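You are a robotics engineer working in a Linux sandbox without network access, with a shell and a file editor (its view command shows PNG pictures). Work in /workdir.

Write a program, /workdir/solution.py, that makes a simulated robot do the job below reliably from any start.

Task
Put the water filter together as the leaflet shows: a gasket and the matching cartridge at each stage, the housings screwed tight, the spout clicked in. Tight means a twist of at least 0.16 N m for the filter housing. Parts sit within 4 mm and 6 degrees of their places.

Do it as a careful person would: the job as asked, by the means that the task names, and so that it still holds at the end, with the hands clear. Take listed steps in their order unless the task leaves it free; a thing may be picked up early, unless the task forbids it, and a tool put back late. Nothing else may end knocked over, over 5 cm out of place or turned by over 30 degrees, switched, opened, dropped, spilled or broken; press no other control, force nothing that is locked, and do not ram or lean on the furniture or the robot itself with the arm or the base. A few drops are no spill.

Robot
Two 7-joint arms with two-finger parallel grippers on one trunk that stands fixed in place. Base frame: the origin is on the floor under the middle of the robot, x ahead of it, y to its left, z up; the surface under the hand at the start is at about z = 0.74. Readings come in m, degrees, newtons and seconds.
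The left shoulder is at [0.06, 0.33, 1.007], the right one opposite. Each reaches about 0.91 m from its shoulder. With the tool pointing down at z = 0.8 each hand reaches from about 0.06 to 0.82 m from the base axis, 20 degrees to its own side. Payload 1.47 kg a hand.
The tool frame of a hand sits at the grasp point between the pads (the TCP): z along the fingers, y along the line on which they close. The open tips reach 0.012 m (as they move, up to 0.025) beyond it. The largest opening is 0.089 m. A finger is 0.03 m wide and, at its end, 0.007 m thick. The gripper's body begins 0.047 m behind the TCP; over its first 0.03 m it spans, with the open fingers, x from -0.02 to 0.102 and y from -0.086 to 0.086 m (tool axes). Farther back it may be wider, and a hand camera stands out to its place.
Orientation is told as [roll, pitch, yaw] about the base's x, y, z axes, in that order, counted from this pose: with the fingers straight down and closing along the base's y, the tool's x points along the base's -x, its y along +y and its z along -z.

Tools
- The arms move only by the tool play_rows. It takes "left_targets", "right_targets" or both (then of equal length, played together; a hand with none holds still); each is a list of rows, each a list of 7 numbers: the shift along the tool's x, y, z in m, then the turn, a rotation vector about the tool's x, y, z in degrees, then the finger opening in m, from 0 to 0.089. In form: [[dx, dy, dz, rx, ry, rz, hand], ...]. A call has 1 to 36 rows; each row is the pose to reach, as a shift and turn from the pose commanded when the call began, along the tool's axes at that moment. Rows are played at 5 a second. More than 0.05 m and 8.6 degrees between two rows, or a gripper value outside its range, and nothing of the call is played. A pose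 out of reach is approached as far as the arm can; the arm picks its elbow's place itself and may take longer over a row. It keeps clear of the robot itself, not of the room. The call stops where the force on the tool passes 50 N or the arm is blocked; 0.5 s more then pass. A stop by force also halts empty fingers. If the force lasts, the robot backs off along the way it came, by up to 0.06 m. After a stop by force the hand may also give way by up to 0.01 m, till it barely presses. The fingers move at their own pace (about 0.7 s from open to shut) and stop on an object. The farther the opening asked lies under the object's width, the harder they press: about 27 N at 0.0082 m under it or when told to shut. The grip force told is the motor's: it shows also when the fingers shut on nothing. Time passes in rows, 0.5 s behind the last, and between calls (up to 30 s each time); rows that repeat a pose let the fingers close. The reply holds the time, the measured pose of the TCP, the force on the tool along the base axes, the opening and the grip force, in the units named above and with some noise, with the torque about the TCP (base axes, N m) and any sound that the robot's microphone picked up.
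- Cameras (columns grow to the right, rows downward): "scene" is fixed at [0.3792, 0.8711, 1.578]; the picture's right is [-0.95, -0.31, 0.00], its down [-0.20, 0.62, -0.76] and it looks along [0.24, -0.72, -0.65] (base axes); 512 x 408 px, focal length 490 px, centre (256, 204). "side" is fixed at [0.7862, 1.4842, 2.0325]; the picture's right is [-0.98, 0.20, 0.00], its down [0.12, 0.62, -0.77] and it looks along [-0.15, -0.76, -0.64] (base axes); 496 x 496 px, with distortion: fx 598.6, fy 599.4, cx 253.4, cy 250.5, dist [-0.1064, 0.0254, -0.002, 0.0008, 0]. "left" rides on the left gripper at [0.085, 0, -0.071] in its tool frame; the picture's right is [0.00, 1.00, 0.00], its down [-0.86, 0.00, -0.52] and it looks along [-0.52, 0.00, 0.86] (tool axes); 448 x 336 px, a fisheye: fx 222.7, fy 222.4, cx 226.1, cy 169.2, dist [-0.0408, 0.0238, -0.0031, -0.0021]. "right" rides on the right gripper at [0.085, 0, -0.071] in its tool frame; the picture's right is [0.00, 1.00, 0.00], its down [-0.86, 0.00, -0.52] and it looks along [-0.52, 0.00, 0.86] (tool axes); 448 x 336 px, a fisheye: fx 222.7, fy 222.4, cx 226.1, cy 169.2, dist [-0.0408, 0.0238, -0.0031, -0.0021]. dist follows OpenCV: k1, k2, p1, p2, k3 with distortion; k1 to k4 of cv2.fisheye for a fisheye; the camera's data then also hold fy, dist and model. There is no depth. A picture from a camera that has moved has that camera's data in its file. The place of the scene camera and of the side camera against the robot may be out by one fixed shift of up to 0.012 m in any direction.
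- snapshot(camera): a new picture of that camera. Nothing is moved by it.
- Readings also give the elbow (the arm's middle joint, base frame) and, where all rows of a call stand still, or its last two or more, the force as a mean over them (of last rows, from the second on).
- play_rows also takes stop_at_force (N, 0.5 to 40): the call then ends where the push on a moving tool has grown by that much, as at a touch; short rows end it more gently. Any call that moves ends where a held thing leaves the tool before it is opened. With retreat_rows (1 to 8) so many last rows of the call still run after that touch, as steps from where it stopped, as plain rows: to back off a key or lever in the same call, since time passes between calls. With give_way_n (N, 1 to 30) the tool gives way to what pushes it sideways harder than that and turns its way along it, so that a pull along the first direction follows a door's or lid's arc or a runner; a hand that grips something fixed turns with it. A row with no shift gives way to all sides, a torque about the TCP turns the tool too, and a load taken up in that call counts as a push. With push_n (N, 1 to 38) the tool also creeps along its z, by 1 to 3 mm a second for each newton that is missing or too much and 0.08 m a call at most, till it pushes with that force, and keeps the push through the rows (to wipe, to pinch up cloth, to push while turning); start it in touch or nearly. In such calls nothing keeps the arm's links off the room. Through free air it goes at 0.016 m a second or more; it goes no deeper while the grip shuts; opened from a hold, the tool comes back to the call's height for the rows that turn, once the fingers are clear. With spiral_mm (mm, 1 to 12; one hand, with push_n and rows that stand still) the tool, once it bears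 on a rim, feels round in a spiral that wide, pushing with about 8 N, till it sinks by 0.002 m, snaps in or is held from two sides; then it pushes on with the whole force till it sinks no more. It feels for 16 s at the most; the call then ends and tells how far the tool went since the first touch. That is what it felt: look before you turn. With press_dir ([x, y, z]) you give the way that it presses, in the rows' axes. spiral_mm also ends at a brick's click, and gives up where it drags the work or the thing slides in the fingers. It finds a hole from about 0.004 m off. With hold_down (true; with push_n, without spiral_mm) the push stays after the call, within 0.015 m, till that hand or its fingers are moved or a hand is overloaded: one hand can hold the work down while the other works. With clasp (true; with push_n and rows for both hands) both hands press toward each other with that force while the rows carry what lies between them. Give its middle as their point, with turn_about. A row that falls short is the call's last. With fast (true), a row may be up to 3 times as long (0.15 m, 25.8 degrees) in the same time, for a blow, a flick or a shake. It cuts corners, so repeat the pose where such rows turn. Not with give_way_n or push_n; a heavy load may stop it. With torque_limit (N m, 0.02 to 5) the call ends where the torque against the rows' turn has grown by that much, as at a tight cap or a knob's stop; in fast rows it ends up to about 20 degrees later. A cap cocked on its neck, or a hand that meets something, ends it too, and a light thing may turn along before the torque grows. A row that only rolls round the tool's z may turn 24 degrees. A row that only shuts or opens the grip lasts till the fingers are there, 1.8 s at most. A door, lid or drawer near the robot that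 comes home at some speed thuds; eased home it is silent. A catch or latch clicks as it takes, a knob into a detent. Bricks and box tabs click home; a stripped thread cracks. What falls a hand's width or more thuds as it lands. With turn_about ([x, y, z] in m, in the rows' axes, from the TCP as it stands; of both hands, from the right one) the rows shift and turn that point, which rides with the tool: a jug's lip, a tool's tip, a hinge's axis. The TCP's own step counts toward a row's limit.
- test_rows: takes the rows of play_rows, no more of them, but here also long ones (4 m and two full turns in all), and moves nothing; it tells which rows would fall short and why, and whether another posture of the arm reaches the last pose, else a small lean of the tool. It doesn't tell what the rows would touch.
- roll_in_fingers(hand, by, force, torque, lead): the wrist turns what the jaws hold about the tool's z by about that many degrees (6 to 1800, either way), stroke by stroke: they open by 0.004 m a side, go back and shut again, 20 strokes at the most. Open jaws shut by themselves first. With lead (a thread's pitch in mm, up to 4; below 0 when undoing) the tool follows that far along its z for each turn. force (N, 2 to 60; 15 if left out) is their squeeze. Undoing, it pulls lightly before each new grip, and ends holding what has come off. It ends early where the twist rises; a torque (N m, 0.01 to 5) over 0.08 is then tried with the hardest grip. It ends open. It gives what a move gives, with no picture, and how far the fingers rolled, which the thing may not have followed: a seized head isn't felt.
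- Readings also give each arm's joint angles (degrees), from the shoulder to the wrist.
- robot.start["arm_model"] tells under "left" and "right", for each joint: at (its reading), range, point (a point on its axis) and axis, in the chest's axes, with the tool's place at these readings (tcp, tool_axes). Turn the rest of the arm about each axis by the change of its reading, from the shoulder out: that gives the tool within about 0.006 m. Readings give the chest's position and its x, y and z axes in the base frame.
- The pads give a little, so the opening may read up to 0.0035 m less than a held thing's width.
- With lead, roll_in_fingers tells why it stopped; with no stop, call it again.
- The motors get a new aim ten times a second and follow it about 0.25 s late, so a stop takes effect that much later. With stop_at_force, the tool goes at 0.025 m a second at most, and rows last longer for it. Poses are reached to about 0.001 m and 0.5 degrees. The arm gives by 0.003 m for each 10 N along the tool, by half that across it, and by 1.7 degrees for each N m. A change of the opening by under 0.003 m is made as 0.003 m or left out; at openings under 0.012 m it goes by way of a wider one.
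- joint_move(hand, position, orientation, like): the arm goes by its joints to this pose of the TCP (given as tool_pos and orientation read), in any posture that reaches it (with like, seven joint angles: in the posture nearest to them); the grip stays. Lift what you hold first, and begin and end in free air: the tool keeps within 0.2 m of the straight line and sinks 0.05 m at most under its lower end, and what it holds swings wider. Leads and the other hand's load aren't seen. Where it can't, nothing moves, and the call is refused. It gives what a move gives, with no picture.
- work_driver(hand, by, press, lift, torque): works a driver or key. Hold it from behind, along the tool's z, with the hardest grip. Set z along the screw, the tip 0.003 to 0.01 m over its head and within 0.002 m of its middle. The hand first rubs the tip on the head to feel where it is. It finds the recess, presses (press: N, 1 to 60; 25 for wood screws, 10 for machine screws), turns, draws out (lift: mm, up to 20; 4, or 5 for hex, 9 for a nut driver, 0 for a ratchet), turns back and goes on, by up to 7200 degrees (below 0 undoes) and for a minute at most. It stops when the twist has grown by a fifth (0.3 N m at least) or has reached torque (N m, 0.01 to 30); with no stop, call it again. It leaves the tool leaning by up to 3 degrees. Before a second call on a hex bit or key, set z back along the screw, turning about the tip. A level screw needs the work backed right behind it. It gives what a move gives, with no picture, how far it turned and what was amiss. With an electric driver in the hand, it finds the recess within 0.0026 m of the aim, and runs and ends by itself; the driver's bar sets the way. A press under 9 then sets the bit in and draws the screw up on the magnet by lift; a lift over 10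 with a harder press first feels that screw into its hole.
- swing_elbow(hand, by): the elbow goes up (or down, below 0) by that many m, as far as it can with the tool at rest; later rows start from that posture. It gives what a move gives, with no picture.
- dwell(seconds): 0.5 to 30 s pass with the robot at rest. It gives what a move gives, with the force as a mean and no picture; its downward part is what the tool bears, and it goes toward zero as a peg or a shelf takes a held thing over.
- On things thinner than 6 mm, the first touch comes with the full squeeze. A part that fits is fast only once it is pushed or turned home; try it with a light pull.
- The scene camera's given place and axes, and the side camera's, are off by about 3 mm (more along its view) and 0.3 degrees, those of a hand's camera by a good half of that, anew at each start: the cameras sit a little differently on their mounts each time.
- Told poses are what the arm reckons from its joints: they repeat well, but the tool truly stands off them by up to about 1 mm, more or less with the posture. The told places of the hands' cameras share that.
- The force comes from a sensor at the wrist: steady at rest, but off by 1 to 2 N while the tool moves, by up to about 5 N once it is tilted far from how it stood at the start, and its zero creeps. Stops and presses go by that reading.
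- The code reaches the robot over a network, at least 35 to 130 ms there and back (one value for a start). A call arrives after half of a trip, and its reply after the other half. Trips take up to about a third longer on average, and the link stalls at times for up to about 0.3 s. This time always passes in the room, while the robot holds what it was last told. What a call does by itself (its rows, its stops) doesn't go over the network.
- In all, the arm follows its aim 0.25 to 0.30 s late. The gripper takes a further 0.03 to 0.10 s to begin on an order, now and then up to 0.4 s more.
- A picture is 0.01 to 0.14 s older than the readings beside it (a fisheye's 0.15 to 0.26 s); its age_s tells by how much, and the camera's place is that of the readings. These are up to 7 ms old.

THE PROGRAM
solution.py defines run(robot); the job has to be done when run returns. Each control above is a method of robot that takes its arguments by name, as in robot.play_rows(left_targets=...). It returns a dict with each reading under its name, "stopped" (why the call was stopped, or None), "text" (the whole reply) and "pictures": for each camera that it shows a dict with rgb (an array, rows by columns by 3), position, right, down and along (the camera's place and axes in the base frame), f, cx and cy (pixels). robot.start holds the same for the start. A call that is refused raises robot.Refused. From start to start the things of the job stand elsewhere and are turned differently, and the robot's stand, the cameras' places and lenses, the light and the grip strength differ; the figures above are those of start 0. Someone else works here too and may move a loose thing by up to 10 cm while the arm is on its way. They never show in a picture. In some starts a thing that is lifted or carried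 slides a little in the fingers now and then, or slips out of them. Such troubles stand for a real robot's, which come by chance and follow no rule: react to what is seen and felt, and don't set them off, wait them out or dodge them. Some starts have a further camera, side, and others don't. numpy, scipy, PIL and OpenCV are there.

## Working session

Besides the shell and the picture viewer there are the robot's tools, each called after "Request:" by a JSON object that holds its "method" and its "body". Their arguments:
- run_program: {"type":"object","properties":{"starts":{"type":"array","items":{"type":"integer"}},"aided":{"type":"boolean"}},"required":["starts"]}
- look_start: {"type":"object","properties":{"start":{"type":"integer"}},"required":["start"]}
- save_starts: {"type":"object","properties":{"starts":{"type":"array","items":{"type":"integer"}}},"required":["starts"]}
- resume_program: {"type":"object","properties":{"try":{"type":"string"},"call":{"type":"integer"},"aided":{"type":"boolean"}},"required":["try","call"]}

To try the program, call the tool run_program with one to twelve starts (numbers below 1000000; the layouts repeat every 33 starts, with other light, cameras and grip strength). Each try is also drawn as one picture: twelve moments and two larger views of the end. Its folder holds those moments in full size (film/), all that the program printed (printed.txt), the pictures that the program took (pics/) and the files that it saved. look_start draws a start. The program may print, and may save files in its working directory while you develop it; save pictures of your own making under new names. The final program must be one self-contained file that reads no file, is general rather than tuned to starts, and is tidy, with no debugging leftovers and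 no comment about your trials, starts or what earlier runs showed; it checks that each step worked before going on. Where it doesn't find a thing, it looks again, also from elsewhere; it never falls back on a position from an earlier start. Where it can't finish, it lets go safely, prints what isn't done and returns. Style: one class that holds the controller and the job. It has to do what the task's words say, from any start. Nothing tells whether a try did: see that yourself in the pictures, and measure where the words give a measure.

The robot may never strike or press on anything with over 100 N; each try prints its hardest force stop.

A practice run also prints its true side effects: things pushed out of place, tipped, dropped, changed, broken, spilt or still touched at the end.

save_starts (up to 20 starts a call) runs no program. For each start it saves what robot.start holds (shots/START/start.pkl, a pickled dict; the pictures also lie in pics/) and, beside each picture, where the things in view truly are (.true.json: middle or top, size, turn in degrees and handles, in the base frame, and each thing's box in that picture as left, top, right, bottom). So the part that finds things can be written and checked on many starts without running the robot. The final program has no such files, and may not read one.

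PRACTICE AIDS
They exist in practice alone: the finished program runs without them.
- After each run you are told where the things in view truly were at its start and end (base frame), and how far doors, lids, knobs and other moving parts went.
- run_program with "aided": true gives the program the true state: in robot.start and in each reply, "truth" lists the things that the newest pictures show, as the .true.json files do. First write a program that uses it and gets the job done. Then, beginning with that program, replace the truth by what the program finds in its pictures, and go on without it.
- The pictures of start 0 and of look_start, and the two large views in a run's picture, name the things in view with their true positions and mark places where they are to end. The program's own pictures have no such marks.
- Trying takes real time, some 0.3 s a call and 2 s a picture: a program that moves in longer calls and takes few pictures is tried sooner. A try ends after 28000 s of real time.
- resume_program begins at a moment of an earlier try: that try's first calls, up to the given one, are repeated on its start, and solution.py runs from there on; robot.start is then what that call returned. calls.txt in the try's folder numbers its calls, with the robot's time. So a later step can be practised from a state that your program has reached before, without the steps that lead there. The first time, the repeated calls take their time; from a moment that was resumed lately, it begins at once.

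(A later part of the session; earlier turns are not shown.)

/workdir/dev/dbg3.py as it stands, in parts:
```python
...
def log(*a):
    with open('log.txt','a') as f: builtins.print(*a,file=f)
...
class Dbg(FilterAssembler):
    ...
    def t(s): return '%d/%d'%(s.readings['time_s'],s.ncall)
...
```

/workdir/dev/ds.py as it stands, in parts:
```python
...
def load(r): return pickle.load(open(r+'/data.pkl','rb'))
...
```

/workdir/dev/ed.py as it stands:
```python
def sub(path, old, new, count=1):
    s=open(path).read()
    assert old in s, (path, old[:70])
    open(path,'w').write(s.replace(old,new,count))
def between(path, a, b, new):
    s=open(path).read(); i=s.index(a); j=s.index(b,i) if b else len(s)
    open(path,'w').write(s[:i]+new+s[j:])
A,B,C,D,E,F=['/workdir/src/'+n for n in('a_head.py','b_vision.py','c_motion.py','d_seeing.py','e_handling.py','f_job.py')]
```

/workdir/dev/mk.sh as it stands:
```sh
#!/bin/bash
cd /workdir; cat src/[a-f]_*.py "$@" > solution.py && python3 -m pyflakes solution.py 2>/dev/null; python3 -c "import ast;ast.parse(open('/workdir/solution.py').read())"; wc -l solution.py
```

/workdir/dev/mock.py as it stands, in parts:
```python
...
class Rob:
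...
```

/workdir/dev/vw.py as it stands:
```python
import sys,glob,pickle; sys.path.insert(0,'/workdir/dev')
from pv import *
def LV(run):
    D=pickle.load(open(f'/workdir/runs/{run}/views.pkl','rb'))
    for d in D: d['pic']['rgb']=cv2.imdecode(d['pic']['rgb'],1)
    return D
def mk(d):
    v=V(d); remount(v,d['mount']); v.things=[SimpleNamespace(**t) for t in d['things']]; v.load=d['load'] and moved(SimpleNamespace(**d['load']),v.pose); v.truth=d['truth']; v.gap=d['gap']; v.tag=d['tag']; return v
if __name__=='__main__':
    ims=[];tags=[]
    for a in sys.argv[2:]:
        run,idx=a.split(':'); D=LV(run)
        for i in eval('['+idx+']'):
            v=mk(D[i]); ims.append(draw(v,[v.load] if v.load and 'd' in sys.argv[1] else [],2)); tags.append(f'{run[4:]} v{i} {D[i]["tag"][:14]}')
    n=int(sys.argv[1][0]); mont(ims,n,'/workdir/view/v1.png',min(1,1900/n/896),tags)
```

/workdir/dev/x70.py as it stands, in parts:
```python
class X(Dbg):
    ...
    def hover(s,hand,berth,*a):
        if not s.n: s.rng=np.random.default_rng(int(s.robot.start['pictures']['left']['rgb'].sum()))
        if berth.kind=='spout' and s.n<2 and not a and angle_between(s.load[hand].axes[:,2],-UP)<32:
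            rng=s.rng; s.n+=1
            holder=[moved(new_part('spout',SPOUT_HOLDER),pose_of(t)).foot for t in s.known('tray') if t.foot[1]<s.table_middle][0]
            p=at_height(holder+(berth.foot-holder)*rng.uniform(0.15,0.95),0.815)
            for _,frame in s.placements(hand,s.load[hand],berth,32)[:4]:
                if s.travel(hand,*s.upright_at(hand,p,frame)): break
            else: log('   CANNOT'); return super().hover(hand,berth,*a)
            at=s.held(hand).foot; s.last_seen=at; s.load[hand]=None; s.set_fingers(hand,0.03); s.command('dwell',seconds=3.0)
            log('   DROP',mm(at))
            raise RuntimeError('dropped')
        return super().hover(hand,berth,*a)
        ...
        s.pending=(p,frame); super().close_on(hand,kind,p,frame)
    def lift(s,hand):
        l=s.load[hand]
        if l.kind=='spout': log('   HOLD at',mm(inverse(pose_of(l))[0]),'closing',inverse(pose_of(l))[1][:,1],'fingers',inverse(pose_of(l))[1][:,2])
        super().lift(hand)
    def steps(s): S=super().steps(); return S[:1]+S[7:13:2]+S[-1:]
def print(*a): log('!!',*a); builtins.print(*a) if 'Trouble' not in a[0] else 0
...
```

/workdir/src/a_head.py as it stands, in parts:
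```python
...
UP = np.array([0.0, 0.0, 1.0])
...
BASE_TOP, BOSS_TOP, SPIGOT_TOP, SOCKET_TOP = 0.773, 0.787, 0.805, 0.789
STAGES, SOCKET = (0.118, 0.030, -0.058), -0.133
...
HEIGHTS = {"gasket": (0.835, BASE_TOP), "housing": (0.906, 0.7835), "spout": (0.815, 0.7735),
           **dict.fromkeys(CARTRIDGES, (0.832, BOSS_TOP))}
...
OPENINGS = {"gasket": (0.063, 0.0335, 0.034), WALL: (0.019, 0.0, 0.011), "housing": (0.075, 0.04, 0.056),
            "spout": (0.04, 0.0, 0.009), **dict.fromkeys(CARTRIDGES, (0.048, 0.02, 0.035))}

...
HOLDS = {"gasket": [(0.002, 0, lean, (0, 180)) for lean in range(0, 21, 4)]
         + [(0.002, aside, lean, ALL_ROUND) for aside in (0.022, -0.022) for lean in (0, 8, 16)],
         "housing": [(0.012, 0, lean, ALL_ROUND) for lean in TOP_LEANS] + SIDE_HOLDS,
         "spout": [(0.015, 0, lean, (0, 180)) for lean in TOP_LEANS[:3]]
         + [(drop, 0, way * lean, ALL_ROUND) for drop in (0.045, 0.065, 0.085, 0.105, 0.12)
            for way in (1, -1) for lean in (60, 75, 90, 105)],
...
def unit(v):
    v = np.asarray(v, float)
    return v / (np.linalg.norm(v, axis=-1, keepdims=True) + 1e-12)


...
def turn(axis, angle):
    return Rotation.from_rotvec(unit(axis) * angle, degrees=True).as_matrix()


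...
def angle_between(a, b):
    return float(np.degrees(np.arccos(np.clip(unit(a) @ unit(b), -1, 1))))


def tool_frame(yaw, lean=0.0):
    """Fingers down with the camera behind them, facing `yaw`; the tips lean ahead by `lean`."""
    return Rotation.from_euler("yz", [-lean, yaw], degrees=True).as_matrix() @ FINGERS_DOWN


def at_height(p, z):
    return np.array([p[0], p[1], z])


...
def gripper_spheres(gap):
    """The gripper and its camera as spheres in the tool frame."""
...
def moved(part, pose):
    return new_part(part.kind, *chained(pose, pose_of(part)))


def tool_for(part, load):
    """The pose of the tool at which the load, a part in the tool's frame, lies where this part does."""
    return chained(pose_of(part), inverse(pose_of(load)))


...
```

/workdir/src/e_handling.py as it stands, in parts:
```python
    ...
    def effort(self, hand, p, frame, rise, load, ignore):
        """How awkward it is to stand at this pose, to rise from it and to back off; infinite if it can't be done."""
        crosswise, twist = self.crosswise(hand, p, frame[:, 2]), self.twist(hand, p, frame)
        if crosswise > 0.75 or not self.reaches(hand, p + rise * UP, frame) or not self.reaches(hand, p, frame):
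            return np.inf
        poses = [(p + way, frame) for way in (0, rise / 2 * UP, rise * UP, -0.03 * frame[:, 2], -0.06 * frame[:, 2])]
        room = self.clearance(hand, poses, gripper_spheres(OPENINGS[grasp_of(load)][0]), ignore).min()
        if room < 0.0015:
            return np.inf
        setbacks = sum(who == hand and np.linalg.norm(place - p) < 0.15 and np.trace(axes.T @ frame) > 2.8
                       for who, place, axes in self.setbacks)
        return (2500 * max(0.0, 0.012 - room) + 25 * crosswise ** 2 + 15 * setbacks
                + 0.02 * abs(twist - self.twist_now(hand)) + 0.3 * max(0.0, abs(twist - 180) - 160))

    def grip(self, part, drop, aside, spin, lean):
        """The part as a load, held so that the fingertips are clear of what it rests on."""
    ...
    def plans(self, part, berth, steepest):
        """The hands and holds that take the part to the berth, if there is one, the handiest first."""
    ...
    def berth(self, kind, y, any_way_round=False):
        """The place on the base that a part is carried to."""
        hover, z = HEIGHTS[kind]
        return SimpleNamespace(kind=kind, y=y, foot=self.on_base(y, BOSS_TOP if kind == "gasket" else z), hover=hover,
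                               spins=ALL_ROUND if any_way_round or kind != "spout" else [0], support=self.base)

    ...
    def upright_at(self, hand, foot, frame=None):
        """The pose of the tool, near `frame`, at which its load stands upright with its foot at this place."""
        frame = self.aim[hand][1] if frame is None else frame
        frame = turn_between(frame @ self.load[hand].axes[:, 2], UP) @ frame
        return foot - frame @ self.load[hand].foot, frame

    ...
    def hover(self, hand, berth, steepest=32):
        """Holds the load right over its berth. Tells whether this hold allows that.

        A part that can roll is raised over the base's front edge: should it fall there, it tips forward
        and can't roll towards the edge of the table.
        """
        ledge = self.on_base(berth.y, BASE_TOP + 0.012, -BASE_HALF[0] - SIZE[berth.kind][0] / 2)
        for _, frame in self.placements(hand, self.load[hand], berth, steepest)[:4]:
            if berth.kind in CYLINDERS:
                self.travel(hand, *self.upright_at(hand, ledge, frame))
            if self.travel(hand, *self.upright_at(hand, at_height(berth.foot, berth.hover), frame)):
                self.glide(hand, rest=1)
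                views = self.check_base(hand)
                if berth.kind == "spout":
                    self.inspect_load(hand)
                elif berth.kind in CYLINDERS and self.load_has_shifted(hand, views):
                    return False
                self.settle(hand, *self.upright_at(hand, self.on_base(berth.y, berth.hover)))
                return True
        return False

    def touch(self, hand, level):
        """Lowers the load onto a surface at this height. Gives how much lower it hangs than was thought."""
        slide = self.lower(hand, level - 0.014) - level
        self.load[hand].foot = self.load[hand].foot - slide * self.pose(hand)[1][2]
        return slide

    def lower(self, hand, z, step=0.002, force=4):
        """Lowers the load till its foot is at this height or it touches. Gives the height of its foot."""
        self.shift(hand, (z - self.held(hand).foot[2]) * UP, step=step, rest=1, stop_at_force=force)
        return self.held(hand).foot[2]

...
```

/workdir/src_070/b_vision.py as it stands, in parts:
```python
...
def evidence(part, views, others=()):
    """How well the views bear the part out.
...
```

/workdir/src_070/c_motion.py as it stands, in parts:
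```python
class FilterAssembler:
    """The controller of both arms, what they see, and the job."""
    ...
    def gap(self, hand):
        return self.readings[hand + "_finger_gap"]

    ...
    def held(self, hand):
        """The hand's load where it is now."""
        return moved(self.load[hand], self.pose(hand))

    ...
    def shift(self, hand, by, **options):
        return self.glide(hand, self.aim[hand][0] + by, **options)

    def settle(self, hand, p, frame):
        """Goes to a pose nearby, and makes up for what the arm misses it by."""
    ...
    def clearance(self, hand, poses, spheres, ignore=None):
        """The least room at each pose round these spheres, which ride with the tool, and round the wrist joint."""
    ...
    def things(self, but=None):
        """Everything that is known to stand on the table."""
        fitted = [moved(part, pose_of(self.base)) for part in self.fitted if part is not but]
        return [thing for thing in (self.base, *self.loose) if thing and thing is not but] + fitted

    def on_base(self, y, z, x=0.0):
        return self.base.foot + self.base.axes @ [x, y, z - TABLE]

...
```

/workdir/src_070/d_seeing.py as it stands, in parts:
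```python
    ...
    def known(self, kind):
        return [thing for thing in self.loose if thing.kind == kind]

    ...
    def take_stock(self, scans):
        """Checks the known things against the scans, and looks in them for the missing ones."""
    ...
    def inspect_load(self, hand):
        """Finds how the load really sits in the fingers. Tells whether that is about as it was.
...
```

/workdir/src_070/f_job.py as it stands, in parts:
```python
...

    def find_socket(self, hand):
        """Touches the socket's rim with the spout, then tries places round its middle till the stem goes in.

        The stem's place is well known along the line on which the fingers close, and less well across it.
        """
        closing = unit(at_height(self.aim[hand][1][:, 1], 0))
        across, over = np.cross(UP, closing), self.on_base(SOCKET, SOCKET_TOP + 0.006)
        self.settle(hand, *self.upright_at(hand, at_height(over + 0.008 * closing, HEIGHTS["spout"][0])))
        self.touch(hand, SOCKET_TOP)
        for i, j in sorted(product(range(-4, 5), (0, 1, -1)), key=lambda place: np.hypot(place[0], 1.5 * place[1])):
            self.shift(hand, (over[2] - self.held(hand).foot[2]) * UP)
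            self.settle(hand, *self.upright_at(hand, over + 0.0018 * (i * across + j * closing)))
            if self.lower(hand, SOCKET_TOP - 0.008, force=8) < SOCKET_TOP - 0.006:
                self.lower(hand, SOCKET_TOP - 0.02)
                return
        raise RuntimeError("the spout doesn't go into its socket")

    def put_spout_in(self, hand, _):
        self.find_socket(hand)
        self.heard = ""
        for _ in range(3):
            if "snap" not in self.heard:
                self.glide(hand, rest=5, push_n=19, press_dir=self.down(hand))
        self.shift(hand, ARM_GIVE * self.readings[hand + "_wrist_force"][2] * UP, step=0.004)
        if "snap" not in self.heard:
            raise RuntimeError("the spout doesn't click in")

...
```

```bash
cd /workdir/dev; python3 - <<'E'
import pickle,numpy as np
for n in (381,389,393,400,386,391,392,385,388,384):
    tr,am=pickle.load(open(f'../runs/072_start{n}/trace.pkl','rb')); tm=tr[-1][6]
    P=np.array([t[4][0] for t in tr])-[0,tm,0]
    d=np.hypot(np.maximum(0.57-P[:,0],0),np.maximum(P[:,1]+0.59,0)); i=d.argmin()
    print(n,'door line' if n in (381,389,393,400) else '-        ','TCP to door %.3f'%d[i],P[i].round(3))
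E
python3 - <<'E'
import sys; sys.path.insert(0,'/workdir/dev')
from ed import *
between(F,'''    def find_socket(self, hand):''','''    def put_spout_in(self''','''    def find_socket(self, hand):
        """Touches the socket's rim with the spout, then tries places round its middle till the stem goes in.

        A spout that misses the middle may have swung in the fingers, and so may go down beside the socket.
        """
        closing = unit(at_height(self.aim[hand][1][:, 1], 0))
        across, over = np.cross(UP, closing), self.on_base(SOCKET, SOCKET_TOP + 0.006)
        self.settle(hand, *self.upright_at(hand, at_height(over + 0.008 * closing, HEIGHTS["spout"][0])))
        self.touch(hand, SOCKET_TOP)
        for i, j in ((0, 0), (-1, 0), (1, 0), (0, 1), (0, -1), (-2, 0), (2, 0)):
            self.shift(hand, (over[2] - self.held(hand).foot[2]) * UP)
            self.settle(hand, *self.upright_at(hand, over + 0.0018 * (i * across + j * closing)))
            if self.lower(hand, SOCKET_TOP - 0.008, force=8) < SOCKET_TOP - 0.006:
                self.lower(hand, SOCKET_TOP - 0.02)
                if i or j:
                    self.inspect_load(hand)
                if np.linalg.norm((self.held(hand).foot - over)[:2]) > 0.008:
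                    raise RuntimeError("the spout went down beside its socket")
                return
        raise RuntimeError("the spout doesn't go into its socket")

''')
sub(E,'''                if berth.kind == "spout":
                    self.inspect_load(hand)
                elif''','''                if berth.kind == "spout":
                    self.inspect_load(hand)
                    seated = self.upright_at(hand, berth.foot)
                    if self.clearance(hand, [seated], gripper_spheres(self.gap(hand)))[0] < 0:
                        return False
                elif''')
E
cd ..; sed -n '/fit_spout/,$p' runs/072_start388/log.txt | sed -e 's/  */ /g' | grep -vE "base OK|tray OK|scan" | cut -c1-150 | sed -n 6,30p; python3 dev/vw.py 3 072_start388:$(sed -n '/DROP/,$p' runs/072_start388/log.txt | grep -m1 "spout OK" | awk '{n=substr($1,2); print n-2","n-1","n}')
```

```text
381 door line TCP to door 0.139 [ 0.57  -0.451  0.881]
389 door line TCP to door 0.117 [ 0.452 -0.651  1.067]
393 door line TCP to door 0.140 [ 0.675 -0.45   0.781]
400 door line TCP to door 0.132 [ 0.713 -0.458  0.778]
386 -         TCP to door 0.178 [ 0.673 -0.412  0.796]
391 -         TCP to door 0.155 [ 0.742 -0.435  0.811]
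392 -         TCP to door 0.150 [ 0.587 -0.44   0.874]
385 -         TCP to door 0.171 [ 0.634 -0.419  0.912]
388 -         TCP to door 0.154 [ 0.663 -0.436  0.853]
384 -         TCP to door 0.175 [ 0.735 -0.415  0.873]
 DROP [648.8 -177.8 815.3]
!! Trouble: dropped.
 v42 spout NO 2 ev 0.95 0.26 -0.03 sc 0.24 [642.8 -146.5 868.0] tilt 1.0
 v45 spout NO 3 ev 0.87 0.28 0.33 sc 0.44 [596.3 13.9 765.9] tilt 106.6
 v45 spout OK 3 ev 0.99 0.43 0.45 sc 0.66 [580.3 -155.1 750.1] tilt 95.4
!! Trouble: there is no way to take the spout.
 v48 spout NO 2 ev 0.94 0.25 -0.05 sc 0.22 [642.9 -146.5 867.6] tilt 0.8
 v52 spout NO 4 ev 0.99 0.38 0.38 sc 0.57 [587.6 -161.6 747.4] tilt 92.5
 v52 spout NO 4 ev 0.99 0.39 0.29 sc 0.53 [791.9 -149.3 797.7] tilt 83.9
 v52 spout NO 4 ev 0.99 0.39 0.34 sc 0.56 [801.6 -167.8 791.1] tilt 79.5
 v52 spout NO 4 ev 0.99 0.27 0.16 sc 0.35 [561.8 -551.5 799.6] tilt 85.4
 v52 spout NO 4 ev 0.99 0.26 0.14 sc 0.33 [560.6 -561.8 795.1] tilt 77.3
 v52 spout NO 4 ev 0.99 0.32 0.17 sc 0.40 [567.5 -561.0 797.9] tilt 77.4
 v52 spout NO 4 ev 0.99 0.31 0.14 sc 0.38 [567.5 -556.7 797.0] tilt 71.7
 v52 spout NO 4 ev 0.99 0.34 0.27 sc 0.47 [581.0 -165.0 759.8] tilt 81.3
 v52 spout NO 4 ev 0.99 0.30 0.12 sc 0.36 [558.1 -528.0 789.4] tilt 80.1
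 v56 spout OK 4 ev 0.91 0.39 0.39 sc 0.59 [581.6 -158.0 748.8] tilt 86.1
 v56 spout NO 4 ev 0.99 0.35 0.34 sc 0.52 [580.0 -154.1 748.0] tilt 82.6
 v56 spout OK 4 ev 0.99 0.30 0.40 sc 0.50 [591.1 -181.0 752.4] tilt 86.3
 v57 spout NO 1 ev 0.99 0.35 0.18 sc 0.44 [592.8 -179.1 752.4] tilt 86.3
!! Trouble: the spout is not where it was.
 v60 spout NO 2 ev 0.94 0.23 -0.04 sc 0.21 [642.9 -146.8 867.7] tilt 0.8
 v63 spout OK 3 ev 0.98 0.48 0.42 sc 0.69 [580.7 -153.5 752.0] tilt 95.4
!! Trouble: there is no way to take the spout.
 v66 spout NO 2 ev 0.94 0.24 -0.06 sc 0.21 [643.3 -146.4 867.5] tilt 0.9
```

View /workdir/view/v1.png

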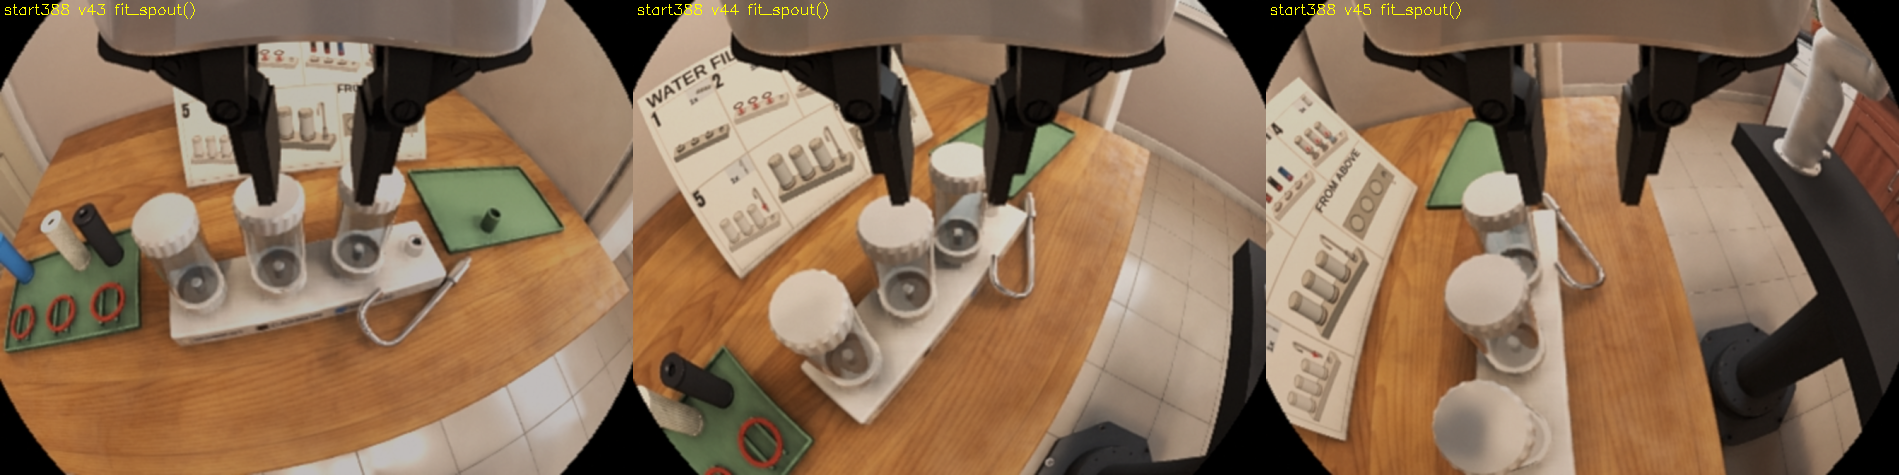

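```bash
cd /workdir/dev; cat > q45.py <<'E'
from q40 import *
import vw, pickle
D=vw.LV('072_start388')
r=Rob(common.load(25)); c=FilterAssembler(r); r.c=c
for last,n in ((45,3),(63,3),(52,4)):
    V=[vw.mk(D[i]) for i in range(last-n+1,last+1)]; T=V[0].things
    c.base=[t for t in T if t.kind=='base'][0]; c.table_middle=-.012; c.loose=[t for t in T if t.kind not in('base','spout')]; c.fitted=[]
    c.take_stock([(V,np.array([0.445,-0.412 if n==4 else -0.212]),np.array([0.86,0.188]))])
    for s in c.known('spout'):
        print(s.foot,s.axes.T,evidence(s,V,c.things(s)))
        for op in (0.04,0.03,0.024):
            OPENINGS['spout']=(op,0,0.009); R=[]
            for drop,aside,lean,spins in HOLDS['spout']:
                for spin in spins:
                    _,cl,fi=s.axes[2]@tool_frame(spin,lean)
                    if fi<-0.68 and abs(cl)<0.3:
                        load=c.grip(s,drop,aside,spin,lean); p,F=tool_for(s,load)
                        R.append((round(1000*c.clearance('right',[(p,F)],gripper_spheres(op),s)[0],1),drop,lean,spin))
            print(op,len(c.plans(s,None,110)),sorted(R)[::-1][:4])
        OPENINGS['spout']=(0.04,0,0.009)
E
python3 -W ignore q45.py | sed -e 's/np.float64//g'
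```

```text
[ 0.624 -0.237  0.759] [[ 0.883  0.469  0.015]
 [ 0.057 -0.075 -0.996]
 [-0.466  0.88  -0.093]] ((0.993006993006993), (0.4399897465822785), (0.4462453427167692))
0.04 0 [((-1.3), 0.045, 75, 90), ((-1.3), 0.045, -75, 270), ((-1.7), 0.045, 105, 90), ((-1.7), 0.045, -105, 270)]
0.03 0 [((1.0), 0.045, 90, 90), ((1.0), 0.045, -90, 270), ((0.9), 0.065, 90, 90), ((0.9), 0.065, -90, 270)]
0.024 0 [((1.3), 0.065, 105, 90), ((1.3), 0.065, 90, 90), ((1.3), 0.065, -90, 270), ((1.3), 0.065, -105, 270)]
[ 0.625 -0.235  0.761] [[ 0.88   0.474 -0.   ]
 [ 0.044 -0.082 -0.996]
 [-0.472  0.876 -0.093]] ((0.9790209790209791), (0.4840907070845049), (0.41944496083352467))
0.04 0 [((1.0), 0.045, 75, 90), ((1.0), 0.045, -75, 270), ((-0.0), 0.065, 60, 90), ((-0.0), 0.065, -60, 270)]
0.03 0 [((0.7), 0.045, 90, 90), ((0.7), 0.045, -90, 270), ((0.6), 0.065, 90, 90), ((0.6), 0.065, -90, 270)]
0.024 4 [((2.1), 0.065, 75, 90), ((2.1), 0.065, -75, 270), ((1.5), 0.045, 105, 90), ((1.5), 0.045, -105, 270)]
[ 0.622 -0.233  0.75 ] [[ 0.891  0.454  0.002]
 [ 0.013 -0.021 -1.   ]
 [-0.454  0.891 -0.025]] ((0.993006993006993), (0.34432639601464204), (0.5705405739110869))
0.04 0 [((0.6), 0.045, 75, 90), ((0.6), 0.045, -75, 270), ((-1.8), 0.065, 60, 90), ((-1.8), 0.065, -60, 270)]
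0.03 0 [((-0.1), 0.045, 75, 90), ((-0.1), 0.045, -75, 270), ((-1.6), 0.065, 90, 75), ((-1.6), 0.065, -90, 255)]
0.024 0 [((0.3), 0.065, 105, 90), ((0.3), 0.065, -105, 270), ((-0.1), 0.045, 75, 90), ((-0.1), 0.045, -75, 270)]
```

```bash
cd /workdir/dev; python3 - <<'E'
from ed import *
sub(E,"if room < 0.0015:","if room < 0.0005:")
E
python3 -W ignore q41.py spout 300 > /tmp/a.txt & python3 -W ignore q41.py spout 300 'OPENINGS["spout"]=(0.03,0,0.009)' > /tmp/b.txt; wait; cat /tmp/a.txt /tmp/b.txt
```

```text
4 mid [ 0.731 -0.09   0.749] axis [ 0.431  0.902 -0.035]
9 mid [ 0.743 -0.17   0.749] axis [ 0.984  0.172 -0.035]
52 mid [ 0.68  -0.081  0.784] axis [ 0.52   0.808 -0.276]
105 mid [ 0.678 -0.056  0.781] axis [-0.042  0.999 -0.035]
124 mid [ 0.732 -0.19   0.749] axis [ 0.999 -0.012 -0.035]
127 mid [ 0.681 -0.112  0.78 ] axis [ 0.475  0.877 -0.07 ]
142 mid [ 0.607 -0.366  0.749] axis [-0.244 -0.969 -0.035]
153 mid [ 0.725 -0.074  0.77 ] axis [ 0.754  0.597 -0.276]
284 mid [ 0.727 -0.076  0.767] axis [ 0.569  0.786 -0.242]
spout Counter({'stand': 262, 'none': 29, 'FAIL': 9})
52 mid [ 0.68  -0.081  0.784] axis [ 0.52   0.808 -0.276]
105 mid [ 0.678 -0.056  0.781] axis [-0.042  0.999 -0.035]
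124 mid [ 0.732 -0.19   0.749] axis [ 0.999 -0.012 -0.035]
142 mid [ 0.607 -0.366  0.749] axis [-0.244 -0.969 -0.035]
153 mid [ 0.725 -0.074  0.77 ] axis [ 0.754  0.597 -0.276]
284 mid [ 0.727 -0.076  0.767] axis [ 0.569  0.786 -0.242]
spout Counter({'stand': 264, 'none': 30, 'FAIL': 6})
```

```bash
cd /workdir/dev; python3 - <<'E'
from ed import *
sub(E,"        if room < 0.0005:\n",'        if room < (0.0005 if load.kind == "spout" else 0.0015):\n')
sub(E,'''        """How awkward it is to stand at this pose, to rise from it and to back off; infinite if it can't be done."""''',
'''        """How awkward it is to stand at this pose, to rise from it and to back off; infinite if it can't be done.

        The spout is so thin that the fingertips have to come very near to what it lies on.
        """''')
sub(A,'"spout": (0.04, 0.0, 0.009)','"spout": (0.032, 0.0, 0.009)')
s=open('x70.py').read()
s=s.replace("S[:1]+S[7:13:2]+S[-1:]","S[:1]+S[-1:]").replace("rng.uniform(0.15,0.95)","rng.uniform(0.45,0.95)")
s=s.replace("    def lift(s,hand):","""    bad=0
    def find_socket(s,hand):
        if not s.bad and angle_between(s.load[hand].axes[:,2],-UP)>35:
            s.bad=1; sw=turn([0,1,0],np.degrees(s.rng.choice([-1,1])*s.rng.uniform(0.011,0.014)/np.linalg.norm(s.load[hand].foot))); c=np.array([0,0,0.015])
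            s.load[hand]=moved(s.load[hand],(c-sw@c,sw)); log('   SPOILT')
        super().find_socket(hand)
    def lift(s,hand):""")
open('x71.py','w').write(s)
E
cd ..; dev/mk.sh dev/dbg3.py dev/x71.py
```

```text
1793 solution.py
```

Request:
{"method": "run_program", "body": {"starts": [388,384,371,373,375,376,380,390]}}

```text
start 388: the program ran to its end; ended at 735 s after 449 calls; force stops 0; side effects: none; picture: runs/073_start388/film.png
truly, at the start (base frame, m): rubber gasket middle [0.659, 0.426, 0.755], turned -86.0 degrees; sediment cartridge middle [0.759, 0.32, 0.791], turned 58.0 degrees; rubber gasket middle [0.665, 0.338, 0.755], turned -86.0 degrees; carbon cartridge middle [0.755, 0.256, 0.791], turned -86.0 degrees; rubber gasket middle [0.671, 0.251, 0.755], turned -86.0 degrees; mineral cartridge middle [0.756, 0.456, 0.791], turned -38.0 degrees; filter housing middle [0.715, -0.248, 0.773], turned 1.0 degrees; filter housing middle [0.743, -0.355, 0.804], turned -95.0 degrees; filter housing middle [0.662, -0.451, 0.804], turned 102.0 degrees; gooseneck spout middle [0.637, -0.301, 0.837], turned -95.0 degrees
truly, at the end (base frame, m): rubber gasket middle [0.659, 0.426, 0.755], turned -86.0 degrees; sediment cartridge middle [0.759, 0.32, 0.791], turned 58.0 degrees; rubber gasket middle [0.665, 0.338, 0.755], turned -86.0 degrees; carbon cartridge middle [0.755, 0.256, 0.791], turned -86.0 degrees; rubber gasket middle [0.671, 0.251, 0.755], turned -86.0 degrees; mineral cartridge middle [0.756, 0.456, 0.791], turned -38.0 degrees; filter housing middle [0.715, -0.248, 0.773], turned 1.0 degrees; filter housing middle [0.743, -0.355, 0.804], turned -95.0 degrees; filter housing middle [0.662, -0.451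, 0.804], turned 102.0 degrees; gooseneck spout middle [0.616, -0.146, 0.867], turned -89.0 degrees
The water filter is put together.

start 384: the program ran to its end; ended at 579 s after 355 calls; force stops 0; side effects: none; picture: runs/073_start384/film.png
truly, at the start (base frame, m): rubber gasket middle [0.662, 0.392, 0.755], turned -91.0 degrees; sediment cartridge middle [0.745, 0.303, 0.791], turned -91.0 degrees; rubber gasket middle [0.661, 0.304, 0.755], turned -91.0 degrees; carbon cartridge middle [0.755, 0.241, 0.791], turned -97.0 degrees; rubber gasket middle [0.66, 0.216, 0.755], turned -91.0 degrees; mineral cartridge middle [0.731, 0.382, 0.791], turned 126.0 degrees; filter housing middle [0.727, -0.258, 0.773], turned -143.0 degrees; filter housing middle [0.735, -0.341, 0.804], turned -90.0 degrees; filter housing middle [0.735, -0.429, 0.804], turned -90.0 degrees; gooseneck spout middle [0.625, -0.297, 0.837], turned -90.0 degrees
truly, at the end (base frame, m): rubber gasket middle [0.662, 0.392, 0.755], turned -91.0 degrees; sediment cartridge middle [0.745, 0.303, 0.791], turned -91.0 degrees; rubber gasket middle [0.661, 0.304, 0.755], turned -91.0 degrees; carbon cartridge middle [0.755, 0.241, 0.791], turned -97.0 degrees; rubber gasket middle [0.66, 0.216, 0.755], turned -91.0 degrees; mineral cartridge middle [0.731, 0.382, 0.791], turned 126.0 degrees; filter housing middle [0.727, -0.258, 0.773], turned 122.0 degrees; filter housing middle [0.735, -0.341, 0.804], turned -90.0 degrees; filter housing middle [0.735, -0.429, 0.804], turned -90.0 degrees; gooseneck spout middle [0.616, -0.146, 0.867], turned -89.0 degrees
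The water filter is put together.

start 371: the program ran to its end; ended at 1074 s after 678 calls; force stops 0; side effects: purifier spout on the floor; picture: runs/073_start371/film.png
truly, at the start (base frame, m): rubber gasket middle [0.692, 0.516, 0.755], turned -99.0 degrees; sediment cartridge middle [0.755, 0.391, 0.791], turned -148.0 degrees; rubber gasket middle [0.678, 0.429, 0.755], turned -99.0 degrees; carbon cartridge middle [0.746, 0.328, 0.791], turned -99.0 degrees; rubber gasket middle [0.663, 0.342, 0.755], turned -99.0 degrees; mineral cartridge middle [0.775, 0.502, 0.791], turned -99.0 degrees; filter housing middle [0.75, -0.16, 0.804], turned -94.0 degrees; filter housing middle [0.744, -0.247, 0.804], turned -94.0 degrees; filter housing middle [0.737, -0.335, 0.804], turned -94.0 degrees; gooseneck spout middle [0.637, -0.196, 0.837], turned -94.0 degrees; filter base middle [0.645, 0.088, 0.772], turned -90.0 degrees; parts tray middle [0.714, -0.245, 0.759], turned -94.0 degrees
truly, at the end (base frame, m): rubber gasket middle [0.692, 0.516, 0.755], turned -99.0 degrees; sediment cartridge middle [0.755, 0.391, 0.791], turned -148.0 degrees; rubber gasket middle [0.678, 0.429, 0.755], turned -99.0 degrees; carbon cartridge middle [0.746, 0.328, 0.791], turned -99.0 degrees; rubber gasket middle [0.663, 0.342, 0.755], turned -99.0 degrees; mineral cartridge middle [0.775, 0.502, 0.791], turned -99.0 degrees; filter housing middle [0.75, -0.16, 0.804], turned -94.0 degrees; filter housing middle [0.744, -0.247, 0.804], turned -94.0 degrees; filter housing middle [0.737, -0.335, 0.804], turned -94.0 degrees; gooseneck spout middle [0.229, -0.617, 0.008], turned 14.0 degrees
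Not done: click the spout in.

start 373: the program ran to its end; ended at 925 s after 609 calls; force stops 0; side effects: none; picture: runs/073_start373/film.png
truly, at the start (base frame, m): rubber gasket middle [0.668, 0.416, 0.755], turned -94.0 degrees; sediment cartridge middle [0.732, 0.337, 0.791], turned 84.0 degrees; rubber gasket middle [0.663, 0.328, 0.755], turned -94.0 degrees; carbon cartridge middle [0.741, 0.235, 0.791], turned -94.0 degrees; rubber gasket middle [0.657, 0.24, 0.755], turned -94.0 degrees; mineral cartridge middle [0.752, 0.41, 0.791], turned -94.0 degrees; filter housing middle [0.759, -0.252, 0.804], turned -97.0 degrees; filter housing middle [0.757, -0.349, 0.804], turned 82.0 degrees; filter housing middle [0.739, -0.427, 0.804], turned -97.0 degrees; gooseneck spout middle [0.645, -0.282, 0.837], turned -97.0 degrees; filter base middle [0.645, -0.012, 0.772], turned -90.0 degrees
truly, at the end (base frame, m): sediment cartridge middle [0.732, 0.337, 0.791], turned 84.0 degrees; rubber gasket middle [0.663, 0.328, 0.755], turned -94.0 degrees; carbon cartridge middle [0.741, 0.235, 0.791], turned -94.0 degrees; rubber gasket middle [0.657, 0.24, 0.755], turned -94.0 degrees; mineral cartridge middle [0.752, 0.41, 0.791], turned -94.0 degrees; filter housing middle [0.759, -0.252, 0.804], turned -97.0 degrees; filter housing middle [0.757, -0.349, 0.804], turned 82.0 degrees; filter housing middle [0.739, -0.426, 0.804], turned -97.0 degrees; gooseneck spout middle [0.617, -0.146, 0.867], turned -89.0 degrees
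The water filter is put together.

start 375: the program ran to its end; ended at 519 s after 348 calls; force stops 0; side effects: none; picture: runs/073_start375/film.png
truly, at the start (base frame, m): rubber gasket middle [0.67, 0.37, 0.755], turned -92.0 degrees; sediment cartridge middle [0.732, 0.303, 0.791], turned 145.0 degrees; rubber gasket middle [0.667, 0.282, 0.755], turned -92.0 degrees; carbon cartridge middle [0.751, 0.214, 0.791], turned 136.0 degrees; rubber gasket middle [0.663, 0.195, 0.755], turned -92.0 degrees; mineral cartridge middle [0.764, 0.383, 0.791], turned -87.0 degrees; filter housing middle [0.745, -0.293, 0.804], turned -179.0 degrees; filter housing middle [0.735, -0.391, 0.804], turned -90.0 degrees; filter housing middle [0.735, -0.479, 0.804], turned -90.0 degrees; gooseneck spout middle [0.625, -0.347, 0.837], turned -90.0 degrees; filter base middle [0.645, -0.062, 0.772], turned -90.0 degrees
truly, at the end (base frame, m): rubber gasket middle [0.67, 0.37, 0.755], turned -92.0 degrees; sediment cartridge middle [0.732, 0.303, 0.791], turned 145.0 degrees; rubber gasket middle [0.667, 0.282, 0.755], turned -92.0 degrees; carbon cartridge middle [0.751, 0.214, 0.791], turned 136.0 degrees; rubber gasket middle [0.663, 0.195, 0.755], turned -92.0 degrees; mineral cartridge middle [0.764, 0.383, 0.791], turned -87.0 degrees; filter housing middle [0.745, -0.293, 0.804], turned -179.0 degrees; filter housing middle [0.735, -0.391, 0.804], turned -90.0 degrees; filter housing middle [0.735, -0.479, 0.804], turned -90.0 degrees; gooseneck spout middle [0.617, -0.196, 0.867], turned -90.0 degrees
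The water filter is put together.

start 376: the program ran to its end; ended at 563 s after 343 calls; force stops 0; side effects: none; picture: runs/073_start376/film.png
truly, at the start (base frame, m): rubber gasket middle [0.663, 0.404, 0.755], turned -90.0 degrees; sediment cartridge middle [0.734, 0.283, 0.791], turned -45.0 degrees; rubber gasket middle [0.663, 0.316, 0.755], turned -90.0 degrees; carbon cartridge middle [0.747, 0.228, 0.791], turned -90.0 degrees; rubber gasket middle [0.663, 0.228, 0.755], turned -90.0 degrees; mineral cartridge middle [0.747, 0.404, 0.791], turned -90.0 degrees; filter housing middle [0.726, -0.231, 0.773], turned -173.0 degrees; filter housing middle [0.738, -0.33, 0.804], turned -91.0 degrees; filter housing middle [0.692, -0.432, 0.773], turned 175.0 degrees; gooseneck spout middle [0.628, -0.284, 0.837], turned -91.0 degrees
truly, at the end (base frame, m): rubber gasket middle [0.663, 0.404, 0.755], turned -90.0 degrees; sediment cartridge middle [0.734, 0.283, 0.791], turned -45.0 degrees; rubber gasket middle [0.663, 0.316, 0.755], turned -90.0 degrees; carbon cartridge middle [0.747, 0.228, 0.791], turned -90.0 degrees; rubber gasket middle [0.663, 0.228, 0.755], turned -90.0 degrees; mineral cartridge middle [0.747, 0.404, 0.791], turned -90.0 degrees; filter housing middle [0.726, -0.231, 0.773], turned 96.0 degrees; filter housing middle [0.738, -0.33, 0.804], turned -91.0 degrees; filter housing middle [0.692, -0.432, 0.773], turned 84.0 degrees; gooseneck spout middle [0.617, -0.146, 0.867], turned -89.0 degrees
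The water filter is put together.

start 380: the program ran to its end; ended at 481 s after 287 calls; force stops 0; side effects: none; picture: runs/073_start380/film.png
truly, at the start (base frame, m): rubber gasket middle [0.663, 0.304, 0.755], turned -90.0 degrees; sediment cartridge middle [0.728, 0.213, 0.791], turned 10.0 degrees; rubber gasket middle [0.663, 0.216, 0.755], turned -90.0 degrees; carbon cartridge middle [0.747, 0.128, 0.791], turned -90.0 degrees; rubber gasket middle [0.663, 0.128, 0.755], turned -90.0 degrees; mineral cartridge middle [0.732, 0.274, 0.791], turned -4.0 degrees; filter housing middle [0.756, -0.365, 0.804], turned -95.0 degrees; filter housing middle [0.749, -0.453, 0.804], turned -95.0 degrees; filter housing middle [0.741, -0.541, 0.804], turned -95.0 degrees; gooseneck spout middle [0.643, -0.4, 0.837], turned -95.0 degrees
truly, at the end (base frame, m): rubber gasket middle [0.663, 0.304, 0.755], turned -90.0 degrees; sediment cartridge middle [0.728, 0.213, 0.791], turned 10.0 degrees; rubber gasket middle [0.663, 0.216, 0.755], turned -90.0 degrees; carbon cartridge middle [0.747, 0.128, 0.791], turned -90.0 degrees; rubber gasket middle [0.663, 0.128, 0.755], turned -90.0 degrees; mineral cartridge middle [0.732, 0.274, 0.791], turned -4.0 degrees; filter housing middle [0.756, -0.365, 0.804], turned -95.0 degrees; filter housing middle [0.749, -0.453, 0.804], turned -95.0 degrees; filter housing middle [0.741, -0.541, 0.804], turned -95.0 degrees; gooseneck spout middle [0.617, -0.246, 0.867], turned -90.0 degrees
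The water filter is put together.

start 390: the program ran to its end; ended at 1283 s after 774 calls; force stops 0; side effects: none; picture: runs/073_start390/film.png
truly, at the start (base frame, m): rubber gasket middle [0.666, 0.424, 0.755], turned -94.0 degrees; sediment cartridge middle [0.737, 0.312, 0.791], turned 148.0 degrees; rubber gasket middle [0.661, 0.336, 0.755], turned -94.0 degrees; carbon cartridge middle [0.753, 0.224, 0.791], turned 12.0 degrees; rubber gasket middle [0.655, 0.249, 0.755], turned -94.0 degrees; mineral cartridge middle [0.726, 0.375, 0.791], turned -110.0 degrees; filter housing middle [0.735, -0.253, 0.804], turned -90.0 degrees; filter housing middle [0.721, -0.344, 0.773], turned 155.0 degrees; filter housing middle [0.735, -0.429, 0.804], turned -90.0 degrees; gooseneck spout middle [0.625, -0.297, 0.837], turned -90.0 degrees; filter base middle [0.645, -0.012, 0.772], turned -90.0 degrees
truly, at the end (base frame, m): rubber gasket middle [0.666, 0.424, 0.755], turned -94.0 degrees; sediment cartridge middle [0.737, 0.312, 0.791], turned 148.0 degrees; rubber gasket middle [0.661, 0.336, 0.755], turned -94.0 degrees; carbon cartridge middle [0.753, 0.224, 0.791], turned 12.0 degrees; rubber gasket middle [0.655, 0.249, 0.755], turned -94.0 degrees; mineral cartridge middle [0.726, 0.375, 0.791], turned -110.0 degrees; filter housing middle [0.735, -0.253, 0.804], turned -90.0 degrees; filter housing middle [0.722, -0.344, 0.773], turned -59.0 degrees; filter housing middle [0.735, -0.429, 0.804], turned -90.0 degrees; gooseneck spout middle [0.576, -0.048, 0.768], turned 10.0 degrees
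Not done: click the spout in.
```

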